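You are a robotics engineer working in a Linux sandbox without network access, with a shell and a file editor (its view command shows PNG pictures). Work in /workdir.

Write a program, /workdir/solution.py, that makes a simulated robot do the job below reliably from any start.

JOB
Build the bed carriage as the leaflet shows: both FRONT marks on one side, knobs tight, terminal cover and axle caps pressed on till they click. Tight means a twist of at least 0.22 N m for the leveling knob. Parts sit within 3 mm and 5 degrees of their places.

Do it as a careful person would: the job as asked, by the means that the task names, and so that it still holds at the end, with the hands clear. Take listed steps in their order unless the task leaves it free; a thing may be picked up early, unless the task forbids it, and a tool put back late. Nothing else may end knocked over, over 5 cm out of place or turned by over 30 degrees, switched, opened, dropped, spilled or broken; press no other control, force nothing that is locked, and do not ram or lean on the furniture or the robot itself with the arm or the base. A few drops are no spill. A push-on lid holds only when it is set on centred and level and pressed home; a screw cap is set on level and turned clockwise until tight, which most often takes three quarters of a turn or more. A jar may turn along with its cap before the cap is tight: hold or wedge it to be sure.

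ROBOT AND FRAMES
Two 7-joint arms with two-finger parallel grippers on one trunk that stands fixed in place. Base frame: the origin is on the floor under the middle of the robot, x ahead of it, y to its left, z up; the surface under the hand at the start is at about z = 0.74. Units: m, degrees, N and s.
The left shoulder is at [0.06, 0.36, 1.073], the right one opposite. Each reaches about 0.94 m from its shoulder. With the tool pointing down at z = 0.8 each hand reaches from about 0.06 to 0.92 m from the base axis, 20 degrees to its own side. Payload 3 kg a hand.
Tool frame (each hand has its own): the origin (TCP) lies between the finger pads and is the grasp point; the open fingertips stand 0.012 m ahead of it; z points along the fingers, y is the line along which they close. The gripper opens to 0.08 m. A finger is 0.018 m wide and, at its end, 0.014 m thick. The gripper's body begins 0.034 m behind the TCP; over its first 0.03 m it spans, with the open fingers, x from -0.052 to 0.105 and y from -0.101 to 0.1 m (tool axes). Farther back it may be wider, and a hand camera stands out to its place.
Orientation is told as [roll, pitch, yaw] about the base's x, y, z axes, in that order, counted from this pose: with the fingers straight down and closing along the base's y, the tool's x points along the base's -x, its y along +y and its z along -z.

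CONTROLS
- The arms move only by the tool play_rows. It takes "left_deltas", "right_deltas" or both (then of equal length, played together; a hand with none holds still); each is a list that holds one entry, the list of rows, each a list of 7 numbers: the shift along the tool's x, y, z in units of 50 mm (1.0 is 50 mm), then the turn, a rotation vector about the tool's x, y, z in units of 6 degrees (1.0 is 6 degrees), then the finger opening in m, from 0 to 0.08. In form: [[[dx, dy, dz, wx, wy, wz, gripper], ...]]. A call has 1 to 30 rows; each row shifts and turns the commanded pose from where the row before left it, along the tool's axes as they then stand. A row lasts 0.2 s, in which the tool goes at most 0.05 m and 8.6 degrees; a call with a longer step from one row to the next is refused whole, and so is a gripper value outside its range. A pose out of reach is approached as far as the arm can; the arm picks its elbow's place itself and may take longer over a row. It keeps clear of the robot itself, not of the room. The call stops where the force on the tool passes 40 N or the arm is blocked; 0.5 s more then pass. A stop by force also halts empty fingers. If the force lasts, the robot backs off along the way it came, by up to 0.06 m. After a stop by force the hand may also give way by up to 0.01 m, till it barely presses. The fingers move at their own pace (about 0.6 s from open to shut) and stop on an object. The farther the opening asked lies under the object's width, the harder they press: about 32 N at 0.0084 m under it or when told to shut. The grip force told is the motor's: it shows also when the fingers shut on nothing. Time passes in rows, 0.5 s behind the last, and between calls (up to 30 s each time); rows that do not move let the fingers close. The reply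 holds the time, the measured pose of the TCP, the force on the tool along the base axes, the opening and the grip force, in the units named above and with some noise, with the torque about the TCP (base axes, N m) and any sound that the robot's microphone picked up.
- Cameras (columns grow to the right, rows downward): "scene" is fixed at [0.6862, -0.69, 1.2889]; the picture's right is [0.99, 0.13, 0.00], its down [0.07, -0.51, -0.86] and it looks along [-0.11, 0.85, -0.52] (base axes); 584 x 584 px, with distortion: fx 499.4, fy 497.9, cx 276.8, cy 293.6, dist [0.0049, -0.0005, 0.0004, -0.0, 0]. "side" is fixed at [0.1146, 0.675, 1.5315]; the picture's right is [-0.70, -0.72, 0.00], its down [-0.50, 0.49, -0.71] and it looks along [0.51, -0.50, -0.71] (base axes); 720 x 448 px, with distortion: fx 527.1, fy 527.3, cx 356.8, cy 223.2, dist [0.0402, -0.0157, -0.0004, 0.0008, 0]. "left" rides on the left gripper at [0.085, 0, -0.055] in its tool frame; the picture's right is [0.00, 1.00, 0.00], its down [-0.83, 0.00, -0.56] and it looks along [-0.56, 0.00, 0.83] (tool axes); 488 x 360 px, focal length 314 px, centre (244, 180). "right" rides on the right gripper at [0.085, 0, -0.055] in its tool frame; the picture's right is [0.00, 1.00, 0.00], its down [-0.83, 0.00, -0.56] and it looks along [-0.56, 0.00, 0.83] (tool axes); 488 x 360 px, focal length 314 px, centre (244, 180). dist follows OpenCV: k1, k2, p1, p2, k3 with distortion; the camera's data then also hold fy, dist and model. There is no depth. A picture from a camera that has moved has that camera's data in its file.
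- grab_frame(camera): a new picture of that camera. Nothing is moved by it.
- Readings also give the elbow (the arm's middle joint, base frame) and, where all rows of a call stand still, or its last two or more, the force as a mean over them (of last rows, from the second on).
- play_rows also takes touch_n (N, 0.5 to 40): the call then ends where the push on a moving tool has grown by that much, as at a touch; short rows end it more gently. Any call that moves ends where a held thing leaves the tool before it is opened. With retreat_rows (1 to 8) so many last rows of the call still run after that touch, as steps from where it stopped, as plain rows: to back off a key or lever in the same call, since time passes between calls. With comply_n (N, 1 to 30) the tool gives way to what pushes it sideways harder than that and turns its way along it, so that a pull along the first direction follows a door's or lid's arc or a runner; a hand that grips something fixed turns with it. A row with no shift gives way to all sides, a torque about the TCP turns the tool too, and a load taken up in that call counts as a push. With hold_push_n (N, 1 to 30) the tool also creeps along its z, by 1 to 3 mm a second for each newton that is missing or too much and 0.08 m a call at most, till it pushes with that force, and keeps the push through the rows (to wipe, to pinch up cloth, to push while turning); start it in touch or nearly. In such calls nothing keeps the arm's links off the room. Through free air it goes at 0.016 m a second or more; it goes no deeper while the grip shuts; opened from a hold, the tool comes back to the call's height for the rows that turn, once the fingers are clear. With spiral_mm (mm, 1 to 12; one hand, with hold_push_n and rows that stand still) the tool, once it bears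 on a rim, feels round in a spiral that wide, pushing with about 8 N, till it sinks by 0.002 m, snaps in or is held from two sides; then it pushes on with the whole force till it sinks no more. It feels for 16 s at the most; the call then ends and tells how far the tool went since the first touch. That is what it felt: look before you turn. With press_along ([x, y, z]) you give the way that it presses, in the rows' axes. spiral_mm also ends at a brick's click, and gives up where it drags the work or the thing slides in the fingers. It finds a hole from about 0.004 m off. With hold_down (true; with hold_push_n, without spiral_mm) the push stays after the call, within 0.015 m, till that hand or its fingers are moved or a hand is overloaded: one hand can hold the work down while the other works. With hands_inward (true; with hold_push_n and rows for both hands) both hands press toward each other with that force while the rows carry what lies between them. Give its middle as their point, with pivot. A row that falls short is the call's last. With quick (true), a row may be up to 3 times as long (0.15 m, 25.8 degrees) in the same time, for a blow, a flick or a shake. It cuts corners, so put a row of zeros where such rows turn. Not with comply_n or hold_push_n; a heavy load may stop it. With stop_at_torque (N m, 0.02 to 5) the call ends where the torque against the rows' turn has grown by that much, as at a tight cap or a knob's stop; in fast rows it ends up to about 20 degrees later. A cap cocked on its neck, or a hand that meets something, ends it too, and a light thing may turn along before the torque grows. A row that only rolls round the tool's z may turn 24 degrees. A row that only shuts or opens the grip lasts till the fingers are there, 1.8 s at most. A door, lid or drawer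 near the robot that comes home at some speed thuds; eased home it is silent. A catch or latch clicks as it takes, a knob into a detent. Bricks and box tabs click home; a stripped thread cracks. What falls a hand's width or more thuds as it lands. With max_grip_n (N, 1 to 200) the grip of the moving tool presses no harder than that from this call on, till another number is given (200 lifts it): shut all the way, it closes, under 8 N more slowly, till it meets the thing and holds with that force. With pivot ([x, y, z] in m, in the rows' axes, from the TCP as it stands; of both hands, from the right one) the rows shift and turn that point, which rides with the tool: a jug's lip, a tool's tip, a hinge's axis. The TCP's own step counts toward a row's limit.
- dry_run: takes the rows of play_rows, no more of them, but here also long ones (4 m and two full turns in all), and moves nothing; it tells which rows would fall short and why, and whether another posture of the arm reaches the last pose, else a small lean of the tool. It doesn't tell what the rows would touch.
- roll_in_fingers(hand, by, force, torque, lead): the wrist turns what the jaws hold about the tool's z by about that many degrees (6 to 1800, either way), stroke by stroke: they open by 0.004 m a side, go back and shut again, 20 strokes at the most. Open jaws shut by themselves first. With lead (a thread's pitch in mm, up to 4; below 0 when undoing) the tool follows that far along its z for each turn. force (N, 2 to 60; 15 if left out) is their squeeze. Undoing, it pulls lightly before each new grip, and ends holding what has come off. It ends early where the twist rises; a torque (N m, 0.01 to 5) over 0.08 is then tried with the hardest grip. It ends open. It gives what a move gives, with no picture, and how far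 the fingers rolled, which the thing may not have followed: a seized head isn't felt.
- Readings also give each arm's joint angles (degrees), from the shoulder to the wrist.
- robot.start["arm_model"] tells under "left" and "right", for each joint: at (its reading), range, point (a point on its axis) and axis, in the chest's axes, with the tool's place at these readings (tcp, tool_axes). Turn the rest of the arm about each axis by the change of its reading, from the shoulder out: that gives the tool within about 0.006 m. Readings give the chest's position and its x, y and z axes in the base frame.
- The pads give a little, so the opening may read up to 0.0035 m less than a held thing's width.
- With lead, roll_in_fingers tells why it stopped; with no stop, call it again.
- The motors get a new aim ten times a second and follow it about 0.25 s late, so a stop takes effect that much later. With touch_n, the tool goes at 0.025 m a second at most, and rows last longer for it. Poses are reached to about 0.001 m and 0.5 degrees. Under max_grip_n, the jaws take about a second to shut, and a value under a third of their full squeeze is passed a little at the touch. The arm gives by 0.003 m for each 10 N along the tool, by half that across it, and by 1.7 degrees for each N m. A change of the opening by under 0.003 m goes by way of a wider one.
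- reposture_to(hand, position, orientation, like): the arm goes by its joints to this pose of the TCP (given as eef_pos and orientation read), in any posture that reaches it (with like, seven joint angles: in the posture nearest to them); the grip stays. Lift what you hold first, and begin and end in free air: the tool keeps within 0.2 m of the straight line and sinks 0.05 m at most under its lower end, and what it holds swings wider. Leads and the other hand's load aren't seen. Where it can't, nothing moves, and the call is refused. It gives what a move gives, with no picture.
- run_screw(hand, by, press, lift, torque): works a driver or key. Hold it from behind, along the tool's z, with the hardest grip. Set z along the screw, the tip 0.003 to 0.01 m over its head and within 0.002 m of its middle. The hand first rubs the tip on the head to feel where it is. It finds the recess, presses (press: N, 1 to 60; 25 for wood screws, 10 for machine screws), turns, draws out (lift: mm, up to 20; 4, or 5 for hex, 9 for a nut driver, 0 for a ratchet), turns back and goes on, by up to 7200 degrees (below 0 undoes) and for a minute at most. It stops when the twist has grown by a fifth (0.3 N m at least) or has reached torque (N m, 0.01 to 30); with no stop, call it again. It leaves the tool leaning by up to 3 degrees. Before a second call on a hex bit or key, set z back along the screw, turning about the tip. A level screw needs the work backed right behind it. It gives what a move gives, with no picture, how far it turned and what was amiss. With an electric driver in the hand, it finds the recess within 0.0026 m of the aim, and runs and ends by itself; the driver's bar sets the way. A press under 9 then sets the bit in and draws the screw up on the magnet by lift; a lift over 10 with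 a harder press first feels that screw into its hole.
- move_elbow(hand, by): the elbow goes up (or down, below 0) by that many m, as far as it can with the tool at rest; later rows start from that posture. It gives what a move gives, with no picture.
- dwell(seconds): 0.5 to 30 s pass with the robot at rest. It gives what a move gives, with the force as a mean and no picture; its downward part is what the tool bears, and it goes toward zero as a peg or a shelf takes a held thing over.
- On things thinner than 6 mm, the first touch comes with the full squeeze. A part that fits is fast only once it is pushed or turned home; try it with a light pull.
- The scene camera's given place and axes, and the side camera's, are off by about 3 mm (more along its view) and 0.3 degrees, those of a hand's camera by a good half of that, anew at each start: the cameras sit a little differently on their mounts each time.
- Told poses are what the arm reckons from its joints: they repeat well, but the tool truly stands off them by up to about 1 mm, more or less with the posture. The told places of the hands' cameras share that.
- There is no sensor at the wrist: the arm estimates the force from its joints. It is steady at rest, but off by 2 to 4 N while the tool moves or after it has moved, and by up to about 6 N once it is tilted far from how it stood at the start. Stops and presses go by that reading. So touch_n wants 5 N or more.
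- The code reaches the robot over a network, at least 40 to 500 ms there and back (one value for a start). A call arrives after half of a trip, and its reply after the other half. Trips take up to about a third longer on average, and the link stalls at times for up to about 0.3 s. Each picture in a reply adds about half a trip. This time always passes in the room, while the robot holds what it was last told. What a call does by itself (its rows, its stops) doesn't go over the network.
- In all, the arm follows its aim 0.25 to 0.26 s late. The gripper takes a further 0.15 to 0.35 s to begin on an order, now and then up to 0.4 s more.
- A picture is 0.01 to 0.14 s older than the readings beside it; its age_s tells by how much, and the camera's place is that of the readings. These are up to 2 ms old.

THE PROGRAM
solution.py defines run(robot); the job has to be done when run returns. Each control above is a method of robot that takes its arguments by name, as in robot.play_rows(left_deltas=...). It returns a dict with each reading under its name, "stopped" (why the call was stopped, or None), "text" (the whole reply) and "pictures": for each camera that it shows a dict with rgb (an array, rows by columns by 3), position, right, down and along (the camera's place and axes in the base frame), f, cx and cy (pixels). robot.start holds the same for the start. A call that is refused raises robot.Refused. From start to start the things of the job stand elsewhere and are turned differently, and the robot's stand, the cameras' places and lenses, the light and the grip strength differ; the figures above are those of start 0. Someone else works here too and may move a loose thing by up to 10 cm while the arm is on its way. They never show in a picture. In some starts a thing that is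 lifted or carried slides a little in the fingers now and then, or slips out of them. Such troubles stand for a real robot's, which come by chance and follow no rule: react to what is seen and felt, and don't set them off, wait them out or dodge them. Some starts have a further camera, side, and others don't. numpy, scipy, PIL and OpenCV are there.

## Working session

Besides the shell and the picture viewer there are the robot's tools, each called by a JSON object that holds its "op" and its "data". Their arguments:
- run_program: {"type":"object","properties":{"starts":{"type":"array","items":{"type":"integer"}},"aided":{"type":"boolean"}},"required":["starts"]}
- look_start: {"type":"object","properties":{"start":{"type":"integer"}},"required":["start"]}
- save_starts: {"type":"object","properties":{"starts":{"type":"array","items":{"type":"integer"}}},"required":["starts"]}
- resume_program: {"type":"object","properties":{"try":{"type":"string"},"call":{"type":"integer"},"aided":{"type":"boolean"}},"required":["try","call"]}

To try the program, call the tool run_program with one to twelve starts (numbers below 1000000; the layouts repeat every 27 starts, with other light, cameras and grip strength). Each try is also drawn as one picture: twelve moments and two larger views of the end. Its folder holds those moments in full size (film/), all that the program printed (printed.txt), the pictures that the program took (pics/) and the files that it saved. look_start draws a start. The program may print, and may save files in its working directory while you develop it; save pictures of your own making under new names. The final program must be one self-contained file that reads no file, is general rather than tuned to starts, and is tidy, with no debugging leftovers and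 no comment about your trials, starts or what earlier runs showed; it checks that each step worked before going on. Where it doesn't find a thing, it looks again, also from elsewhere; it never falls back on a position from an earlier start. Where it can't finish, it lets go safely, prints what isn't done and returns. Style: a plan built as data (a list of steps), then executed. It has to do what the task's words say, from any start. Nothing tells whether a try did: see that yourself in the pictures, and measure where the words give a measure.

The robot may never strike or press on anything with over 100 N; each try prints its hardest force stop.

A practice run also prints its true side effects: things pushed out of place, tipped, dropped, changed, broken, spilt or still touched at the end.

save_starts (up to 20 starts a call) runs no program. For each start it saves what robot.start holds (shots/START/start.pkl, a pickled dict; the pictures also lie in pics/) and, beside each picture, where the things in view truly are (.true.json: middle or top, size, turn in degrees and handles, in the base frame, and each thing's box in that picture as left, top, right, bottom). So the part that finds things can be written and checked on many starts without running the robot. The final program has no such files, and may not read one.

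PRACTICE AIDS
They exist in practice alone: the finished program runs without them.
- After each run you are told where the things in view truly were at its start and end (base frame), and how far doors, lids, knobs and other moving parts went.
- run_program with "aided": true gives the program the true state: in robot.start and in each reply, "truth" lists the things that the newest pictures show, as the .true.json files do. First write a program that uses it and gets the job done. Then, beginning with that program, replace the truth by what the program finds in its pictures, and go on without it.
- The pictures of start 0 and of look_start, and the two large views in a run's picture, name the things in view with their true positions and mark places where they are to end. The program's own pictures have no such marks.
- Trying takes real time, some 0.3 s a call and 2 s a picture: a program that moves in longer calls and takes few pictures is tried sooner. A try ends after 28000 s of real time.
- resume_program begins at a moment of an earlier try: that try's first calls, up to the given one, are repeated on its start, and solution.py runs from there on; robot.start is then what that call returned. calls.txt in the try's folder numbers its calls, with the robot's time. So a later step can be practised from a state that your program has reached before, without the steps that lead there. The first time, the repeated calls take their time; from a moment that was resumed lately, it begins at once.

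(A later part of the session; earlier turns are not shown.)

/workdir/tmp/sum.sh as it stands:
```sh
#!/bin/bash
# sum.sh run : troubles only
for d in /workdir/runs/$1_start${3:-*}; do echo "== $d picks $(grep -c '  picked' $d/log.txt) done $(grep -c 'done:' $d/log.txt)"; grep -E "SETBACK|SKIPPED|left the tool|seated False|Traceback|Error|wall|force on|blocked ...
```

{"op": "run_program", "data": {"starts": [54,55,56,58,59,60,61,62,64,67,72,74], "aided": true}}

```text
start 54: the program ran to its end; ended at 864 s after 459 calls; force stops 0; side effects: none; picture: runs/019_start54/film.png
truly, at the start (base frame, m): silicone spacer middle [0.753, 0.239, 0.749], turned 87.0 degrees; silicone spacer middle [0.797, 0.241, 0.749], turned -135.0 degrees; silicone spacer middle [0.629, 0.594, 0.749], turned 165.0 degrees; carriage plate middle [0.679, 0.487, 0.767], turned 43.0 degrees; guide wheel middle [0.794, 0.039, 0.745], turned -63.0 degrees; guide wheel middle [0.689, -0.263, 0.745], turned 87.0 degrees; guide wheel middle [0.511, 0.08, 0.745], turned 117.0 degrees; terminal cover middle [0.678, 0.271, 0.747], turned 21.0 degrees; leveling knob middle [0.542, -0.084, 0.747], turned -101.0 degrees; leveling knob middle [0.527, -0.191, 0.747], turned -110.0 degrees; leveling knob middle [0.653, -0.035, 0.747], turned 169.0 degrees; leveling knob middle [0.605, -0.154, 0.747], turned -169.0 degrees; axle cap middle [0.605, -0.064, 0.747], turned -61.0 degrees; axle cap middle [0.702, -0.058, 0.747], turned -74.0 degrees; axle cap middle [0.789, -0.177, 0.747], turned -118.0 degrees; heated bed middle [0.66, 0.11, 0.768], turned -90.0 degrees
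truly, at the end (base frame, m): silicone spacer middle [0.723, 0.042, 0.762], turned 120.0 degrees; silicone spacer middle [0.723, 0.178, 0.762], turned -151.0 degrees; silicone spacer middle [0.598, 0.042, 0.762], turned 151.0 degrees; carriage plate middle [0.661, 0.111, 0.785], turned -90.0 degrees; guide wheel middle [0.634, 0.131, 0.786], turned -47.0 degrees; guide wheel middle [0.661, 0.09, 0.786], turned -60.0 degrees; guide wheel middle [0.688, 0.13, 0.786], turned 118.0 degrees; leveling knob middle [0.723, 0.042, 0.783], turned -121.0 degrees; leveling knob middle [0.599, 0.178, 0.783], turned -122.0 degrees; leveling knob middle [0.723, 0.178, 0.783], turned 135.0 degrees; leveling knob middle [0.599, 0.042, 0.783], turned 165.0 degrees; axle cap middle [0.688, 0.13, 0.798], turned -46.0 degrees; axle cap middle [0.661, 0.091, 0.798], turned -45.0 degrees; axle cap middle [0.634, 0.131, 0.798], turned -89.0 degrees

start 55: the program ran to its end; ended at 930 s after 415 calls; force stops 0; side effects: none; picture: runs/019_start55/film.png
truly, at the start (base frame, m): silicone spacer middle [0.628, 0.064, 0.749], turned -39.0 degrees; silicone spacer middle [0.493, 0.041, 0.749], turned -113.0 degrees; silicone spacer middle [0.43, -0.146, 0.749], turned -87.0 degrees; silicone spacer middle [0.5, 0.317, 0.749], turned 169.0 degrees; carriage plate middle [0.579, 0.235, 0.77], turned 44.0 degrees; guide wheel middle [0.623, -0.408, 0.745], turned -27.0 degrees; guide wheel middle [0.484, -0.068, 0.745], turned 140.0 degrees; guide wheel middle [0.542, -0.475, 0.745], turned -120.0 degrees; terminal cover middle [0.455, -0.019, 0.747], turned -24.0 degrees; leveling knob middle [0.467, -0.194, 0.747], turned -106.0 degrees; leveling knob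 middle [0.469, -0.362, 0.747], turned -118.0 degrees; leveling knob middle [0.544, -0.265, 0.747], turned -73.0 degrees; leveling knob middle [0.553, -0.363, 0.747], turned -118.0 degrees; axle cap middle [0.62, -0.31, 0.747], turned -59.0 degrees; axle cap middle [0.636, -0.228, 0.747], turned -74.0 degrees; axle cap middle [0.736, -0.369, 0.747], turned -74.0 degrees
truly, at the end (base frame, m): silicone spacer middle [0.672, -0.022, 0.762], turned -39.0 degrees; silicone spacer middle [0.672, -0.158, 0.762], turned -143.0 degrees; silicone spacer middle [0.548, -0.158, 0.762], turned -103.0 degrees; silicone spacer middle [0.548, -0.022, 0.762], turned 146.0 degrees; carriage plate middle [0.611, -0.09, 0.785], turned -90.0 degrees; guide wheel middle [0.638, -0.07, 0.786], turned 49.0 degrees; guide wheel middle [0.611, -0.11, 0.786], turned -149.0 degrees; guide wheel middle [0.584, -0.07, 0.786], turned -30.0 degrees; terminal cover middle [0.679, -0.09, 0.76], turned -90.0 degrees; leveling knob middle [0.548, -0.158, 0.783], turned -149.0 degrees; leveling knob middle [0.548, -0.022, 0.783], turned -136.0 degrees; leveling knob middle [0.672, -0.022, 0.783], turned -105.0 degrees; leveling knob middle [0.672, -0.158, 0.783], turned -145.0 degrees; axle cap middle [0.611, -0.11, 0.798], turned 30.0 degrees; axle cap middle [0.638, -0.07, 0.798], turned 0.0 degrees; axle cap middle [0.584, -0.07, 0.798], turned 1.0 degrees

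start 56: the program ran to its end; ended at 811 s after 432 calls; force stops 0; side effects: none; picture: runs/019_start56/film.png
truly, at the start (base frame, m): silicone spacer middle [0.511, 0.036, 0.749], turned 136.0 degrees; silicone spacer middle [0.825, 0.124, 0.749], turned -143.0 degrees; silicone spacer middle [0.552, 0.216, 0.749], turned 0.0 degrees; silicone spacer middle [0.583, 0.173, 0.749], turned -20.0 degrees; carriage plate middle [0.676, 0.372, 0.764], turned 113.0 degrees; guide wheel middle [0.558, -0.205, 0.745], turned -41.0 degrees; guide wheel middle [0.537, -0.019, 0.745], turned -139.0 degrees; guide wheel middle [0.784, -0.175, 0.745], turned -81.0 degrees; terminal cover middle [0.52, 0.099, 0.747], turned -108.0 degrees; leveling knob middle [0.504, -0.178, 0.747], turned -90.0 degrees; leveling knob middle [0.659, -0.261, 0.747], turned -86.0 degrees; leveling knob middle [0.512, -0.097, 0.747], turned -116.0 degrees; leveling knob middle [0.648, -0.199, 0.747], turned -121.0 degrees; axle cap middle [0.818, -0.066, 0.747], turned -63.0 degrees; axle cap middle [0.74, -0.168, 0.747], turned 107.0 degrees; axle cap middle [0.689, -0.328, 0.747], turned -112.0 degrees
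truly, at the end (base frame, m): silicone spacer middle [0.722, -0.058, 0.762], turned 137.0 degrees; silicone spacer middle [0.597, 0.078, 0.762], turned -158.0 degrees; silicone spacer middle [0.598, -0.059, 0.762], turned -15.0 degrees; silicone spacer middle [0.722, 0.077, 0.762], turned -20.0 degrees; carriage plate middle [0.66, 0.01, 0.785], turned -90.0 degrees; guide wheel middle [0.687, 0.03, 0.786], turned -71.0 degrees; guide wheel middle [0.66, -0.01, 0.786], turned 147.0 degrees; guide wheel middle [0.633, 0.03, 0.786], turned -96.0 degrees; terminal cover middle [0.729, 0.009, 0.76], turned -90.0 degrees; leveling knob middle [0.722, -0.059, 0.783], turned -118.0 degrees; leveling knob middle [0.598, 0.077, 0.783], turned -98.0 degrees; leveling knob middle [0.722, 0.077, 0.783], turned -144.0 degrees; leveling knob middle [0.598, -0.059, 0.783], turned -156.0 degrees; axle cap middle [0.633, 0.03, 0.798], turned -3.0 degrees; axle cap middle [0.66, -0.01, 0.798], turned 152.0 degrees; axle cap middle [0.687, 0.03, 0.798], turned -22.0 degrees

start 58: the program ran to its end; ended at 956 s after 440 calls; force stops 0; side effects: none; picture: runs/019_start58/film.png
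truly, at the start (base frame, m): silicone spacer middle [0.568, 0.233, 0.749], turned -69.0 degrees; silicone spacer middle [0.607, -0.067, 0.749], turned -44.0 degrees; silicone spacer middle [0.716, 0.196, 0.749], turned -142.0 degrees; silicone spacer middle [0.879, 0.338, 0.749], turned -15.0 degrees; carriage plate middle [0.612, 0.445, 0.764], turned 176.0 degrees; guide wheel middle [0.841, -0.118, 0.745], turned 123.0 degrees; guide wheel middle [0.704, -0.298, 0.745], turned -156.0 degrees; guide wheel middle [0.551, 0.068, 0.745], turned 35.0 degrees; terminal cover middle [0.67, 0.21, 0.747], turned 84.0 degrees; leveling knob middle [0.561, -0.096, 0.747], turned -87.0 degrees; leveling knob middle [0.59, -0.23, 0.747], turned -74.0 degrees; leveling knob middle [0.651, -0.118, 0.747], turned -51.0 degrees; leveling knob middle [0.666, -0.206, 0.747], turned -126.0 degrees; axle cap middle [0.857, -0.031, 0.747], turned -87.0 degrees; axle cap middle [0.801, -0.082, 0.747], turned -98.0 degrees; axle cap middle [0.733, -0.192, 0.747], turned 91.0 degrees
truly, at the end (base frame, m): silicone spacer middle [0.648, -0.007, 0.762], turned -84.0 degrees; silicone spacer middle [0.772, -0.007, 0.762], turned -15.0 degrees; silicone spacer middle [0.772, 0.129, 0.762], turned -143.0 degrees; silicone spacer middle [0.648, 0.129, 0.762], turned -74.0 degrees; carriage plate middle [0.711, 0.06, 0.785], turned -90.0 degrees; guide wheel middle [0.684, 0.08, 0.786], turned 123.0 degrees; guide wheel middle [0.711, 0.04, 0.786], turned -165.0 degrees; guide wheel middle [0.738, 0.08, 0.786], turned 68.0 degrees; terminal cover middle [0.779, 0.06, 0.76], turned 90.0 degrees; leveling knob middle [0.772, -0.008, 0.783], turned -109.0 degrees; leveling knob middle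 [0.648, 0.128, 0.783], turned -78.0 degrees; leveling knob middle [0.772, 0.128, 0.783], turned -71.0 degrees; leveling knob middle [0.648, -0.008, 0.783], turned -146.0 degrees; axle cap middle [0.738, 0.08, 0.798], turned 123.0 degrees; axle cap middle [0.684, 0.08, 0.798], turned -157.0 degrees; axle cap middle [0.711, 0.04, 0.798], turned 75.0 degrees

start 59: the program ran to its end; ended at 764 s after 399 calls; force stops 0; side effects: none; picture: runs/019_start59/film.png
truly, at the start (base frame, m): silicone spacer middle [0.499, 0.335, 0.749], turned -96.0 degrees; silicone spacer middle [0.789, 0.198, 0.749], turned 149.0 degrees; silicone spacer middle [0.493, 0.454, 0.749], turned 29.0 degrees; silicone spacer middle [0.683, 0.477, 0.749], turned 147.0 degrees; carriage plate middle [0.649, 0.342, 0.772], turned 26.0 degrees; guide wheel middle [0.512, 0.218, 0.745], turned -24.0 degrees; guide wheel middle [0.514, -0.038, 0.745], turned -112.0 degrees; guide wheel middle [0.683, -0.336, 0.745], turned -123.0 degrees; terminal cover middle [0.511, 0.155, 0.747], turned 93.0 degrees; leveling knob middle [0.523, -0.134, 0.747], turned -74.0 degrees; leveling knob middle [0.519, -0.197, 0.747], turned -89.0 degrees; leveling knob middle [0.582, -0.086, 0.747], turned -80.0 degrees; leveling knob middle [0.678, -0.244, 0.747], turned 94.0 degrees; axle cap middle [0.675, -0.142, 0.747], turned -115.0 degrees; axle cap middle [0.624, -0.155, 0.747], turned -105.0 degrees; axle cap middle [0.713, -0.198, 0.747], turned -81.0 degrees
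truly, at the end (base frame, m): silicone spacer middle [0.598, -0.008, 0.762], turned -127.0 degrees; silicone spacer middle [0.722, 0.128, 0.762], turned 151.0 degrees; silicone spacer middle [0.598, 0.128, 0.762], turned -19.0 degrees; silicone spacer middle [0.722, -0.008, 0.762], turned 104.0 degrees; carriage plate middle [0.66, 0.06, 0.785], turned -90.0 degrees; guide wheel middle [0.661, 0.04, 0.786], turned -43.0 degrees; guide wheel middle [0.687, 0.08, 0.786], turned -107.0 degrees; guide wheel middle [0.633, 0.08, 0.786], turned -124.0 degrees; terminal cover middle [0.729, 0.06, 0.76], turned 90.0 degrees; leveling knob middle [0.722, -0.008, 0.783], turned -97.0 degrees; leveling knob middle [0.598, -0.008, 0.783], turned -112.0 degrees; leveling knob middle [0.722, 0.128, 0.783], turned -88.0 degrees; leveling knob middle [0.598, 0.128, 0.783], turned 82.0 degrees; axle cap middle [0.687, 0.08, 0.798], turned -101.0 degrees; axle cap middle [0.66, 0.04, 0.798], turned -90.0 degrees; axle cap middle [0.633, 0.08, 0.798], turned -53.0 degrees

start 60: the program ran to its end; ended at 772 s after 401 calls; force stops 0; side effects: none; picture: runs/019_start60/film.png
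truly, at the start (base frame, m): silicone spacer middle [0.609, 0.058, 0.749], turned -147.0 degrees; silicone spacer middle [0.559, -0.194, 0.749], turned -51.0 degrees; silicone spacer middle [0.559, 0.324, 0.749], turned -93.0 degrees; silicone spacer middle [0.551, 0.244, 0.749], turned 16.0 degrees; carriage plate middle [0.695, 0.194, 0.772], turned -72.0 degrees; guide wheel middle [0.56, -0.112, 0.745], turned -36.0 degrees; guide wheel middle [0.583, -0.445, 0.745], turned -22.0 degrees; guide wheel middle [0.745, -0.251, 0.745], turned 22.0 degrees; terminal cover middle [0.556, 0.012, 0.747], turned 23.0 degrees; leveling knob middle [0.553, -0.276, 0.747], turned -84.0 degrees; leveling knob middle [0.574, -0.341, 0.747], turned -99.0 degrees; leveling knob middle [0.687, -0.26, 0.747], turned 171.0 degrees; leveling knob middle [0.668, -0.379, 0.747], turned -85.0 degrees; axle cap middle [0.85, -0.22, 0.747], turned -111.0 degrees; axle cap middle [0.863, -0.334, 0.747], turned -103.0 degrees; axle cap middle [0.812, -0.269, 0.747], turned -55.0 degrees
truly, at the end (base frame, m): silicone spacer middle [0.772, -0.022, 0.762], turned -146.0 degrees; silicone spacer middle [0.772, -0.157, 0.762], turned -47.0 degrees; silicone spacer middle [0.649, -0.022, 0.762], turned -125.0 degrees; silicone spacer middle [0.648, -0.158, 0.762], turned -17.0 degrees; carriage plate middle [0.71, -0.089, 0.785], turned -90.0 degrees; guide wheel middle [0.737, -0.069, 0.786], turned -36.0 degrees; guide wheel middle [0.684, -0.069, 0.786], turned 13.0 degrees; guide wheel middle [0.71, -0.109, 0.786], turned 37.0 degrees; terminal cover middle [0.779, -0.09, 0.76], turned -90.0 degrees; leveling knob middle [0.772, -0.158, 0.783], turned -127.0 degrees; leveling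 knob middle [0.648, -0.158, 0.783], turned -127.0 degrees; leveling knob middle [0.772, -0.022, 0.783], turned 159.0 degrees; leveling knob middle [0.648, -0.022, 0.783], turned -96.0 degrees; axle cap middle [0.71, -0.109, 0.798], turned -109.0 degrees; axle cap middle [0.683, -0.069, 0.798], turned -73.0 degrees; axle cap middle [0.737, -0.069, 0.798], turned 4.0 degrees

start 61: the program ran to its end; ended at 1188 s after 699 calls; force stops 0; side effects: none; picture: runs/019_start61/film.png
truly, at the start (base frame, m): silicone spacer middle [0.631, 0.144, 0.749], turned -8.0 degrees; silicone spacer middle [0.712, 0.096, 0.749], turned 145.0 degrees; silicone spacer middle [0.545, 0.357, 0.749], turned -117.0 degrees; silicone spacer middle [0.454, 0.063, 0.749], turned -29.0 degrees; carriage plate middle [0.509, 0.302, 0.767], turned -172.0 degrees; guide wheel middle [0.661, -0.389, 0.745], turned 168.0 degrees; guide wheel middle [0.736, -0.087, 0.745], turned -116.0 degrees; guide wheel middle [0.757, -0.302, 0.745], turned 5.0 degrees; terminal cover middle [0.48, 0.12, 0.747], turned -90.0 degrees; leveling knob middle [0.485, -0.225, 0.747], turned -90.0 degrees; leveling knob middle [0.485, -0.295, 0.747], turned -90.0 degrees; leveling knob middle [0.555, -0.225, 0.747], turned -90.0 degrees; leveling knob middle [0.555, -0.295, 0.747], turned -90.0 degrees; axle cap middle [0.685, -0.21, 0.747], turned -90.0 degrees; axle cap middle [0.667, -0.287, 0.747], turned 105.0 degrees; axle cap middle [0.685, -0.33, 0.747], turned -90.0 degrees
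truly, at the end (base frame, m): silicone spacer middle [0.673, 0.027, 0.762], turned -23.0 degrees; silicone spacer middle [0.548, -0.107, 0.762], turned 114.0 degrees; silicone spacer middle [0.549, 0.028, 0.762], turned -147.0 degrees; silicone spacer middle [0.671, -0.109, 0.762], turned -45.0 degrees; carriage plate middle [0.61, -0.04, 0.785], turned -90.0 degrees; guide wheel middle [0.661, -0.389, 0.745], turned 168.0 degrees; guide wheel middle [0.736, -0.087, 0.745], turned -116.0 degrees; guide wheel middle [0.757, -0.302, 0.745], turned 5.0 degrees; terminal cover middle [0.679, -0.041, 0.76], turned -90.0 degrees; leveling knob middle [0.672, -0.109, 0.783], turned -113.0 degrees; leveling knob middle [0.486, -0.294, 0.749], turned -87.0 degrees; leveling knob middle [0.496, -0.267, 0.753], turned 4.0 degrees; leveling knob middle [0.672, 0.027, 0.783], turned -93.0 degrees; axle cap middle [0.685, -0.21, 0.747], turned -90.0 degrees; axle cap middle [0.667, -0.287, 0.747], turned 105.0 degrees; axle cap middle [0.685, -0.33, 0.747], turned -90.0 degrees

start 62: the program ran to its end; ended at 725 s after 354 calls; force stops 0; side effects: none; picture: runs/019_start62/film.png
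truly, at the start (base frame, m): silicone spacer middle [0.512, 0.064, 0.749], turned -172.0 degrees; silicone spacer middle [0.483, 0.347, 0.749], turned -114.0 degrees; silicone spacer middle [0.519, 0.195, 0.749], turned -12.0 degrees; silicone spacer middle [0.562, 0.34, 0.749], turned -100.0 degrees; carriage plate middle [0.708, 0.319, 0.772], turned 52.0 degrees; guide wheel middle [0.693, -0.346, 0.745], turned 27.0 degrees; guide wheel middle [0.514, 0.009, 0.745], turned -37.0 degrees; guide wheel middle [0.864, -0.129, 0.745], turned 52.0 degrees; terminal cover middle [0.519, 0.147, 0.747], turned -1.0 degrees; leveling knob middle [0.501, -0.078, 0.747], turned -9.0 degrees; leveling knob middle [0.643, -0.268, 0.747], turned -94.0 degrees; leveling knob middle [0.555, -0.134, 0.747], turned -82.0 degrees; leveling knob middle [0.653, -0.172, 0.747], turned -58.0 degrees; axle cap middle [0.628, -0.112, 0.747], turned -81.0 degrees; axle cap middle [0.646, -0.224, 0.747], turned -85.0 degrees; axle cap middle [0.729, -0.201, 0.747], turned -79.0 degrees
truly, at the end (base frame, m): silicone spacer middle [0.722, -0.008, 0.762], turned -171.0 degrees; silicone spacer middle [0.598, 0.128, 0.762], turned -145.0 degrees; silicone spacer middle [0.598, -0.008, 0.762], turned -25.0 degrees; silicone spacer middle [0.722, 0.128, 0.762], turned -115.0 degrees; carriage plate middle [0.661, 0.059, 0.785], turned -90.0 degrees; guide wheel middle [0.661, 0.039, 0.786], turned 87.0 degrees; guide wheel middle [0.688, 0.08, 0.786], turned 8.0 degrees; guide wheel middle [0.634, 0.08, 0.786], turned 81.0 degrees; terminal cover middle [0.729, 0.06, 0.76], turned 90.0 degrees; leveling knob middle [0.722, 0.128, 0.783], turned -15.0 degrees; leveling knob middle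 [0.598, 0.128, 0.783], turned -119.0 degrees; leveling knob middle [0.722, -0.008, 0.783], turned -102.0 degrees; leveling knob middle [0.598, -0.008, 0.783], turned -73.0 degrees; axle cap middle [0.661, 0.039, 0.798], turned -51.0 degrees; axle cap middle [0.634, 0.079, 0.798], turned -25.0 degrees; axle cap middle [0.688, 0.079, 0.798], turned -22.0 degrees

start 64: the program ran to its end; ended at 1059 s after 557 calls; force stops 0; side effects: none; picture: runs/019_start64/film.png
truly, at the start (base frame, m): silicone spacer middle [0.826, 0.231, 0.749], turned 16.0 degrees; silicone spacer middle [0.693, 0.201, 0.749], turned -172.0 degrees; silicone spacer middle [0.736, 0.196, 0.749], turned 87.0 degrees; silicone spacer middle [0.649, 0.189, 0.749], turned -162.0 degrees; carriage plate middle [0.66, 0.49, 0.754], turned 76.0 degrees; guide wheel middle [0.706, -0.297, 0.745], turned -153.0 degrees; guide wheel middle [0.758, -0.267, 0.745], turned -54.0 degrees; guide wheel middle [0.742, -0.111, 0.745], turned -46.0 degrees; terminal cover middle [0.582, 0.178, 0.747], turned 10.0 degrees; leveling knob middle [0.57, -0.063, 0.747], turned -81.0 degrees; leveling knob middle [0.595, -0.194, 0.747], turned -100.0 degrees; leveling knob middle [0.579, -0.136, 0.747], turned -103.0 degrees; leveling knob middle [0.701, -0.187, 0.747], turned -100.0 degrees; axle cap middle [0.845, -0.017, 0.747], turned -100.0 degrees; axle cap middle [0.67, -0.123, 0.747], turned -119.0 degrees; axle cap middle [0.852, -0.216, 0.747], turned -119.0 degrees
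truly, at the end (base frame, m): silicone spacer middle [0.772, -0.008, 0.762], turned -14.0 degrees; silicone spacer middle [0.648, -0.008, 0.762], turned 173.0 degrees; silicone spacer middle [0.772, 0.128, 0.762], turned 86.0 degrees; silicone spacer middle [0.648, 0.128, 0.762], turned -132.0 degrees; carriage plate middle [0.711, 0.061, 0.785], turned -90.0 degrees; guide wheel middle [0.684, 0.08, 0.786], turned -138.0 degrees; guide wheel middle [0.711, 0.04, 0.786], turned -42.0 degrees; guide wheel middle [0.738, 0.081, 0.786], turned -31.0 degrees; terminal cover middle [0.78, 0.06, 0.76], turned 90.0 degrees; leveling knob middle [0.772, -0.008, 0.783], turned -124.0 degrees; leveling knob middle [0.648, -0.008, 0.783], turned -125.0 degrees; leveling knob middle [0.773, 0.128, 0.783], turned -120.0 degrees; leveling knob middle [0.649, 0.128, 0.783], turned -127.0 degrees; axle cap middle [0.738, 0.08, 0.798], turned 95.0 degrees; axle cap middle [0.711, 0.041, 0.798], turned -120.0 degrees; axle cap middle [0.684, 0.081, 0.798], turned -104.0 degrees

start 67: the program ran to its end; ended at 1101 s after 532 calls; force stops 0; side effects: none; picture: runs/019_start67/film.png
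truly, at the start (base frame, m): silicone spacer middle [0.633, 0.489, 0.749], turned -43.0 degrees; silicone spacer middle [0.701, 0.197, 0.749], turned -65.0 degrees; silicone spacer middle [0.793, 0.174, 0.749], turned -166.0 degrees; silicone spacer middle [0.656, 0.232, 0.749], turned 96.0 degrees; carriage plate middle [0.616, 0.351, 0.766], turned -91.0 degrees; guide wheel middle [0.744, -0.095, 0.745], turned -123.0 degrees; guide wheel middle [0.653, -0.318, 0.745], turned -78.0 degrees; guide wheel middle [0.828, -0.207, 0.745], turned 161.0 degrees; terminal cover middle [0.605, 0.187, 0.747], turned 22.0 degrees; leveling knob middle [0.552, -0.081, 0.747], turned -73.0 degrees; leveling knob middle [0.593, -0.162, 0.747], turned -96.0 degrees; leveling knob middle [0.668, -0.123, 0.747], turned 29.0 degrees; leveling knob middle [0.668, -0.223, 0.747], turned -65.0 degrees; axle cap middle [0.798, -0.119, 0.747], turned -67.0 degrees; axle cap middle [0.796, -0.076, 0.747], turned -76.0 degrees; axle cap middle [0.745, -0.177, 0.747], turned -116.0 degrees
truly, at the end (base frame, m): silicone spacer middle [0.772, -0.008, 0.762], turned -58.0 degrees; silicone spacer middle [0.773, 0.128, 0.762], turned -64.0 degrees; silicone spacer middle [0.649, 0.128, 0.762], turned -109.0 degrees; silicone spacer middle [0.648, -0.008, 0.762], turned 125.0 degrees; carriage plate middle [0.711, 0.061, 0.785], turned -90.0 degrees; guide wheel middle [0.738, 0.08, 0.786], turned -78.0 degrees; guide wheel middle [0.711, 0.04, 0.786], turned -17.0 degrees; guide wheel middle [0.684, 0.081, 0.786], turned -155.0 degrees; terminal cover middle [0.779, 0.06, 0.76], turned 90.0 degrees; leveling knob middle [0.648, -0.008, 0.783], turned -95.0 degrees; leveling knob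 middle [0.772, -0.008, 0.783], turned -121.0 degrees; leveling knob middle [0.772, 0.128, 0.783], turned 6.0 degrees; leveling knob middle [0.648, 0.128, 0.783], turned -79.0 degrees; axle cap middle [0.711, 0.041, 0.798], turned -53.0 degrees; axle cap middle [0.684, 0.081, 0.798], turned -76.0 degrees; axle cap middle [0.738, 0.081, 0.798], turned -72.0 degrees

start 72: the program ran to its end; ended at 864 s after 427 calls; force stops 0; side effects: none; picture: runs/019_start72/film.png
truly, at the start (base frame, m): silicone spacer middle [0.5, 0.136, 0.749], turned -36.0 degrees; silicone spacer middle [0.773, 0.168, 0.749], turned 86.0 degrees; silicone spacer middle [0.578, 0.524, 0.749], turned 64.0 degrees; silicone spacer middle [0.53, 0.408, 0.749], turned -75.0 degrees; carriage plate middle [0.742, 0.282, 0.772], turned 10.0 degrees; guide wheel middle [0.615, 0.214, 0.745], turned 147.0 degrees; guide wheel middle [0.817, -0.172, 0.745], turned 25.0 degrees; guide wheel middle [0.776, -0.22, 0.745], turned 173.0 degrees; terminal cover middle [0.503, 0.213, 0.747], turned -80.0 degrees; leveling knob middle [0.495, -0.045, 0.747], turned -90.0 degrees; leveling knob middle [0.511, -0.1, 0.747], turned 13.0 degrees; leveling knob middle [0.632, -0.108, 0.747], turned 153.0 degrees; leveling knob middle [0.554, -0.223, 0.747], turned -89.0 degrees; axle cap middle [0.769, -0.139, 0.747], turned -112.0 degrees; axle cap middle [0.651, -0.22, 0.747], turned -108.0 degrees; axle cap middle [0.648, -0.17, 0.747], turned -52.0 degrees
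truly, at the end (base frame, m): silicone spacer middle [0.722, 0.128, 0.762], turned -21.0 degrees; silicone spacer middle [0.722, -0.008, 0.762], turned 40.0 degrees; silicone spacer middle [0.597, -0.008, 0.762], turned 17.0 degrees; silicone spacer middle [0.598, 0.129, 0.762], turned -105.0 degrees; carriage plate middle [0.659, 0.06, 0.785], turned -90.0 degrees; guide wheel middle [0.659, 0.04, 0.786], turned 176.0 degrees; guide wheel middle [0.632, 0.081, 0.786], turned 68.0 degrees; guide wheel middle [0.687, 0.08, 0.786], turned -167.0 degrees; terminal cover middle [0.729, 0.06, 0.76], turned 90.0 degrees; leveling knob middle [0.597, -0.008, 0.783], turned -114.0 degrees; leveling knob middle [0.721, -0.008, 0.783], turned -13.0 degrees; leveling knob middle [0.722, 0.128, 0.783], turned 141.0 degrees; leveling knob middle [0.598, 0.128, 0.783], turned -102.0 degrees; axle cap middle [0.686, 0.08, 0.798], turned -82.0 degrees; axle cap middle [0.632, 0.08, 0.798], turned -78.0 degrees; axle cap middle [0.659, 0.04, 0.798], turned -22.0 degrees

start 74: the program ran to its end; ended at 1115 s after 516 calls; force stops 0; side effects: none; picture: runs/019_start74/film.png
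truly, at the start (base frame, m): silicone spacer middle [0.617, 0.269, 0.749], turned 164.0 degrees; silicone spacer middle [0.656, 0.39, 0.749], turned 85.0 degrees; silicone spacer middle [0.63, 0.445, 0.749], turned 150.0 degrees; silicone spacer middle [0.839, 0.17, 0.749], turned 173.0 degrees; carriage plate middle [0.721, 0.51, 0.754], turned 167.0 degrees; guide wheel middle [0.716, -0.296, 0.745], turned -71.0 degrees; guide wheel middle [0.581, -0.108, 0.745], turned -134.0 degrees; guide wheel middle [0.796, -0.287, 0.745], turned 102.0 degrees; terminal cover middle [0.627, -0.024, 0.747], turned 9.0 degrees; leveling knob middle [0.65, -0.129, 0.747], turned -83.0 degrees; leveling knob middle [0.631, -0.294, 0.747], turned -82.0 degrees; leveling knob middle [0.784, -0.224, 0.747], turned -98.0 degrees; leveling knob middle [0.704, -0.213, 0.747], turned 66.0 degrees; axle cap middle [0.837, -0.14, 0.747], turned -119.0 degrees; axle cap middle [0.74, -0.141, 0.747], turned -110.0 degrees; axle cap middle [0.804, -0.177, 0.747], turned -112.0 degrees
truly, at the end (base frame, m): silicone spacer middle [0.822, -0.059, 0.762], turned -31.0 degrees; silicone spacer middle [0.698, -0.058, 0.762], turned 50.0 degrees; silicone spacer middle [0.699, 0.078, 0.762], turned 121.0 degrees; silicone spacer middle [0.823, 0.077, 0.762], turned 173.0 degrees; carriage plate middle [0.76, 0.01, 0.785], turned -90.0 degrees; guide wheel middle [0.76, -0.01, 0.786], turned -45.0 degrees; guide wheel middle [0.787, 0.03, 0.786], turned -118.0 degrees; guide wheel middle [0.733, 0.03, 0.786], turned -76.0 degrees; terminal cover middle [0.829, 0.01, 0.76], turned 91.0 degrees; leveling knob middle [0.823, 0.078, 0.783], turned -62.0 degrees; leveling knob middle [0.699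, 0.078, 0.783], turned -110.0 degrees; leveling knob middle [0.822, -0.058, 0.783], turned -137.0 degrees; leveling knob middle [0.698, -0.058, 0.783], turned 44.0 degrees; axle cap middle [0.733, 0.03, 0.798], turned -75.0 degrees; axle cap middle [0.76, -0.01, 0.798], turned -110.0 degrees; axle cap middle [0.787, 0.03, 0.798], turned -68.0 degrees
```

```bash
cd /workdir && tmp/sum.sh 019 200
```

```text
== /workdir/runs/019_start54 picks 18 done 24
[120 c71] I spacer nothing err [-83.3 367.4 -13. ] tilt 0 foot 0.753
[152 c91] I spacer nothing err [ 8.7 -56.8 -13. ] tilt 0 foot 0.753
[173 c100] SET DOWN plate [671.6 364.8 759.5] tilt 1
[209 c122] I spacer [645.4 540.9 749. ] tilt 0 err [-0.6 -0.1 0. ] tilt 0 foot 0.74
[710 c364] r 15 {} [ 677. -125.5 835. ] [-0.2, 0.3, 17.1] F [-1.4, 3.1, -0.2] o 0.0086 ['row 8: the held thing left the tool; SYNC']
[710 c364] SETBACK mount the wheel at (0, -20): the wheel left the fingers
[739 c387] I wheel [ 684.3 -225.5 745. ] tilt 0 err [ 0.3 -0.5 0. ] tilt 180 foot 0.74
[864 c459] wall 1326
== /workdir/runs/019_start55 picks 17 done 24
[142 c71] l 15 {} [550.2 -22.7 822. ] [-0.1, 0.2, -30.1] F [-2.0, -1.6, -1.2] o 0.0 ['row 15: the held thing left the tool; SYNC']
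[142 c71] SETBACK mount the spacer at (-62, 68): the spacer left the fingers
[184 c94] I spacer [538.9 64.9 749. ] tilt 0 err [ 0.9 -0.1 0. ] tilt 0 foot 0.74
[930 c415] wall 1310
== /workdir/runs/019_start56 picks 16 done 24
[393 c200] SETBACK mount the knob at (-62, -68): the fingers did not shut on the knob
[425 c222] I knob [ 594.9 -196.1 749.2] tilt 0 err [-0.1 -1.1 0. ] tilt 0 foot 0.74
[811 c432] wall 1223
== /workdir/runs/019_start58 picks 17 done 24
[158 c87] SET DOWN cap [562.2 -1. 745.8] tilt 0
[669 c296] r 1 {} [ 590.1 -229.2 753.9] [0.2, -0.1, 15.2] F [-1.3, -1.0, -2.4] o 0.0356 ['row 1: the held thing left the tool; SYNC']
[956 c440] wall 1579
== /workdir/runs/019_start59 picks 17 done 24
[72 c45] l 1 {} [682.9 475.2 761.4] [0.0, 0.1, 15.1] F [1.1, -0.7, 0.9] o 0.0155 ['row 1: the held thing left the tool; SYNC']
[159 c92] seated False 0.71 err [ 0.4 -1.6 0.5] tilt 0 foot 0.771
[159 c92] SETBACK mount the plate at (0, 0): the plate is not seen in its place
[764 c399] wall 1219
== /workdir/runs/019_start60 picks 16 done 24
[72 c44] SETBACK mount the spacer at (62, -68): the fingers did not shut on the spacer
[104 c66] I spacer [ 606.3 -231.6 749. ] tilt 0 err [-0.7 0.4 0. ] tilt 0 foot 0.74
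[772 c401] wall 1144
== /workdir/runs/019_start61 picks 10 done 15
[161 c91] SET DOWN plate [620.6 214.4 760.2] tilt 0
[212 c121] l 13 {} [ 609.7 -109.4 834.3] [-0.2, -0.3, -37.6] F [0.3, 0.7, 0.6] o 0.0299 ['row 8: the held thing left the tool; SYNC']
[212 c121] SETBACK mount the knob at (62, 68): the knob left the fingers
[466 c244] SETBACK mount the knob at (-62, -68): the hand met something on its way to the knob
[501 c267] I knob nothing err [-2.4 1.1 -2. ] tilt 21 foot 0.734
[538 c289] I knob nothing err [-2.2 1. -2. ] tilt 21 foot 0.734
[573 c311] I knob nothing err [-2.9 1.1 -2. ] tilt 21 foot 0.734
[609 c333] I knob nothing err [-2.1 1.3 -2. ] tilt 21 foot 0.734
[609 c333] SETBACK mount the knob at (-62, -68): no knob was found that can be taken
[644 c357] I knob nothing err [-2.2 1. -2. ] tilt 21 foot 0.734
[684 c381] I knob nothing err [-2.4 1.2 -2. ] tilt 21 foot 0.734
[719 c403] I knob nothing err [-2.7 1.1 -2. ] tilt 21 foot 0.734
[756 c425] I knob nothing err [-2.2 1.6 -2. ] tilt 21 foot 0.734
[756 c425] SETBACK mount the knob at (-62, -68): no knob was found that can be taken
[792 c449] I knob nothing err [-2.4 1.4 -2. ] tilt 21 foot 0.734
[827 c471] I knob nothing err [-2.4 1.2 -2. ] tilt 21 foot 0.734
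[860 c493] I knob nothing err [-2.9 1.1 -2. ] tilt 21 foot 0.734
[898 c515] I knob nothing err [-2.2 1.7 -2. ] tilt 21 foot 0.734
[898 c515] SETBACK mount the knob at (-62, -68): no knob was found that can be taken
[936 c539] I knob nothing err [-2.2 0.9 -2. ] tilt 21 foot 0.734
[974 c563] I knob nothing err [-2.4 1.2 -2. ] tilt 21 foot 0.734
[1007 c585] I knob nothing err [-2.8 0.9 -2. ] tilt 21 foot 0.734
[1044 c607] I knob nothing err [-2.4 1.4 -2. ] tilt 21 foot 0.734
[1044 c607] SETBACK mount the knob at (-62, -68): no knob was found that can be taken
[1080 c631] I knob nothing err [-2.4 1.2 -2. ] tilt 21 foot 0.734
[1114 c653] I knob nothing err [-2.4 1.2 -2. ] tilt 21 foot 0.734
[1147 c675] I knob nothing err [-2.8 0.9 -2. ] tilt 21 foot 0.734
[1184 c697] I knob nothing err [-2.2 1.5 -2. ] tilt 21 foot 0.734
[1184 c697] SETBACK mount the knob at (-62, -68): no knob was found that can be taken
[1184 c697] SETBACK stopped, because it could not mount the knob at (-62, -68); not done: mount the knob at (-62, -68); tighten the knob at (-62, -68); mount the knob at (-62, 68); tighten the knob at
[1188 c699] wall 1346
== /workdir/runs/019_start62 picks 16 done 24
[725 c354] wall 1108
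== /workdir/runs/019_start64 picks 17 done 24
[157 c87] SET DOWN cap [557.3 25.5 745.9] tilt 0
[206 c128] SETBACK mount the plate at (0, 0): no plate was found that can be taken
[270 c181] SETBACK mount the plate at (0, 0): no plate was found that can be taken
[1059 c557] wall 1650
== /workdir/runs/019_start67 picks 16 done 24
[1101 c532] wall 1869
== /workdir/runs/019_start72 picks 18 done 24
[33 c21] l 14 {} [657.7 108.1 836.4] [-0.3, 0.4, 3.6] F [1.9, -0.4, -0.9] o 0.027 ['row 11: the held thing left the tool; SYNC']
[33 c21] SETBACK mount the cover at (69, 0): the cover left the fingers
[67 c43] I cover [564.6 269.1 747. ] tilt 0 err [-1.4 0.1 -0.1] tilt 0 foot 0.74
[692 c329] r 12 {} [755.5 -85.4 835.7] [0.1, -0.2, 26.9] F [0.3, 0.7, 0.9] o 0.0076 ['row 7: the held thing left the tool; SYNC']
[692 c329] SETBACK mount the wheel at (0, -20): the wheel left the fingers
[727 c352] I wheel [ 867.3 -243.6 745. ] tilt 0 err [0.3 0.4 0. ] tilt 180 foot 0.74
[864 c427] wall 1350
== /workdir/runs/019_start74 picks 17 done 24
[97 c56] SETBACK mount the spacer at (-62, -68): the fingers did not shut on the spacer
[130 c78] I spacer [600.4 379. 749. ] tilt 0 err [ 0.4 -0. 0. ] tilt 0 foot 0.74
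[968 c426] r 13 {} [ 783.2 -186.7 835.4] [-0.5, -0.1, 10.2] F [0.2, -0.1, 0.8] o 0.0086 ['row 7: the held thing left the tool; SYNC']
[968 c426] SETBACK mount the wheel at (0, -20): the wheel left the fingers
[998 c449] I wheel [ 792.4 -355.3 745. ] tilt 0 err [-0.6 -1.3 0. ] tilt 180 foot 0.74
[1115 c516] wall 1808
```

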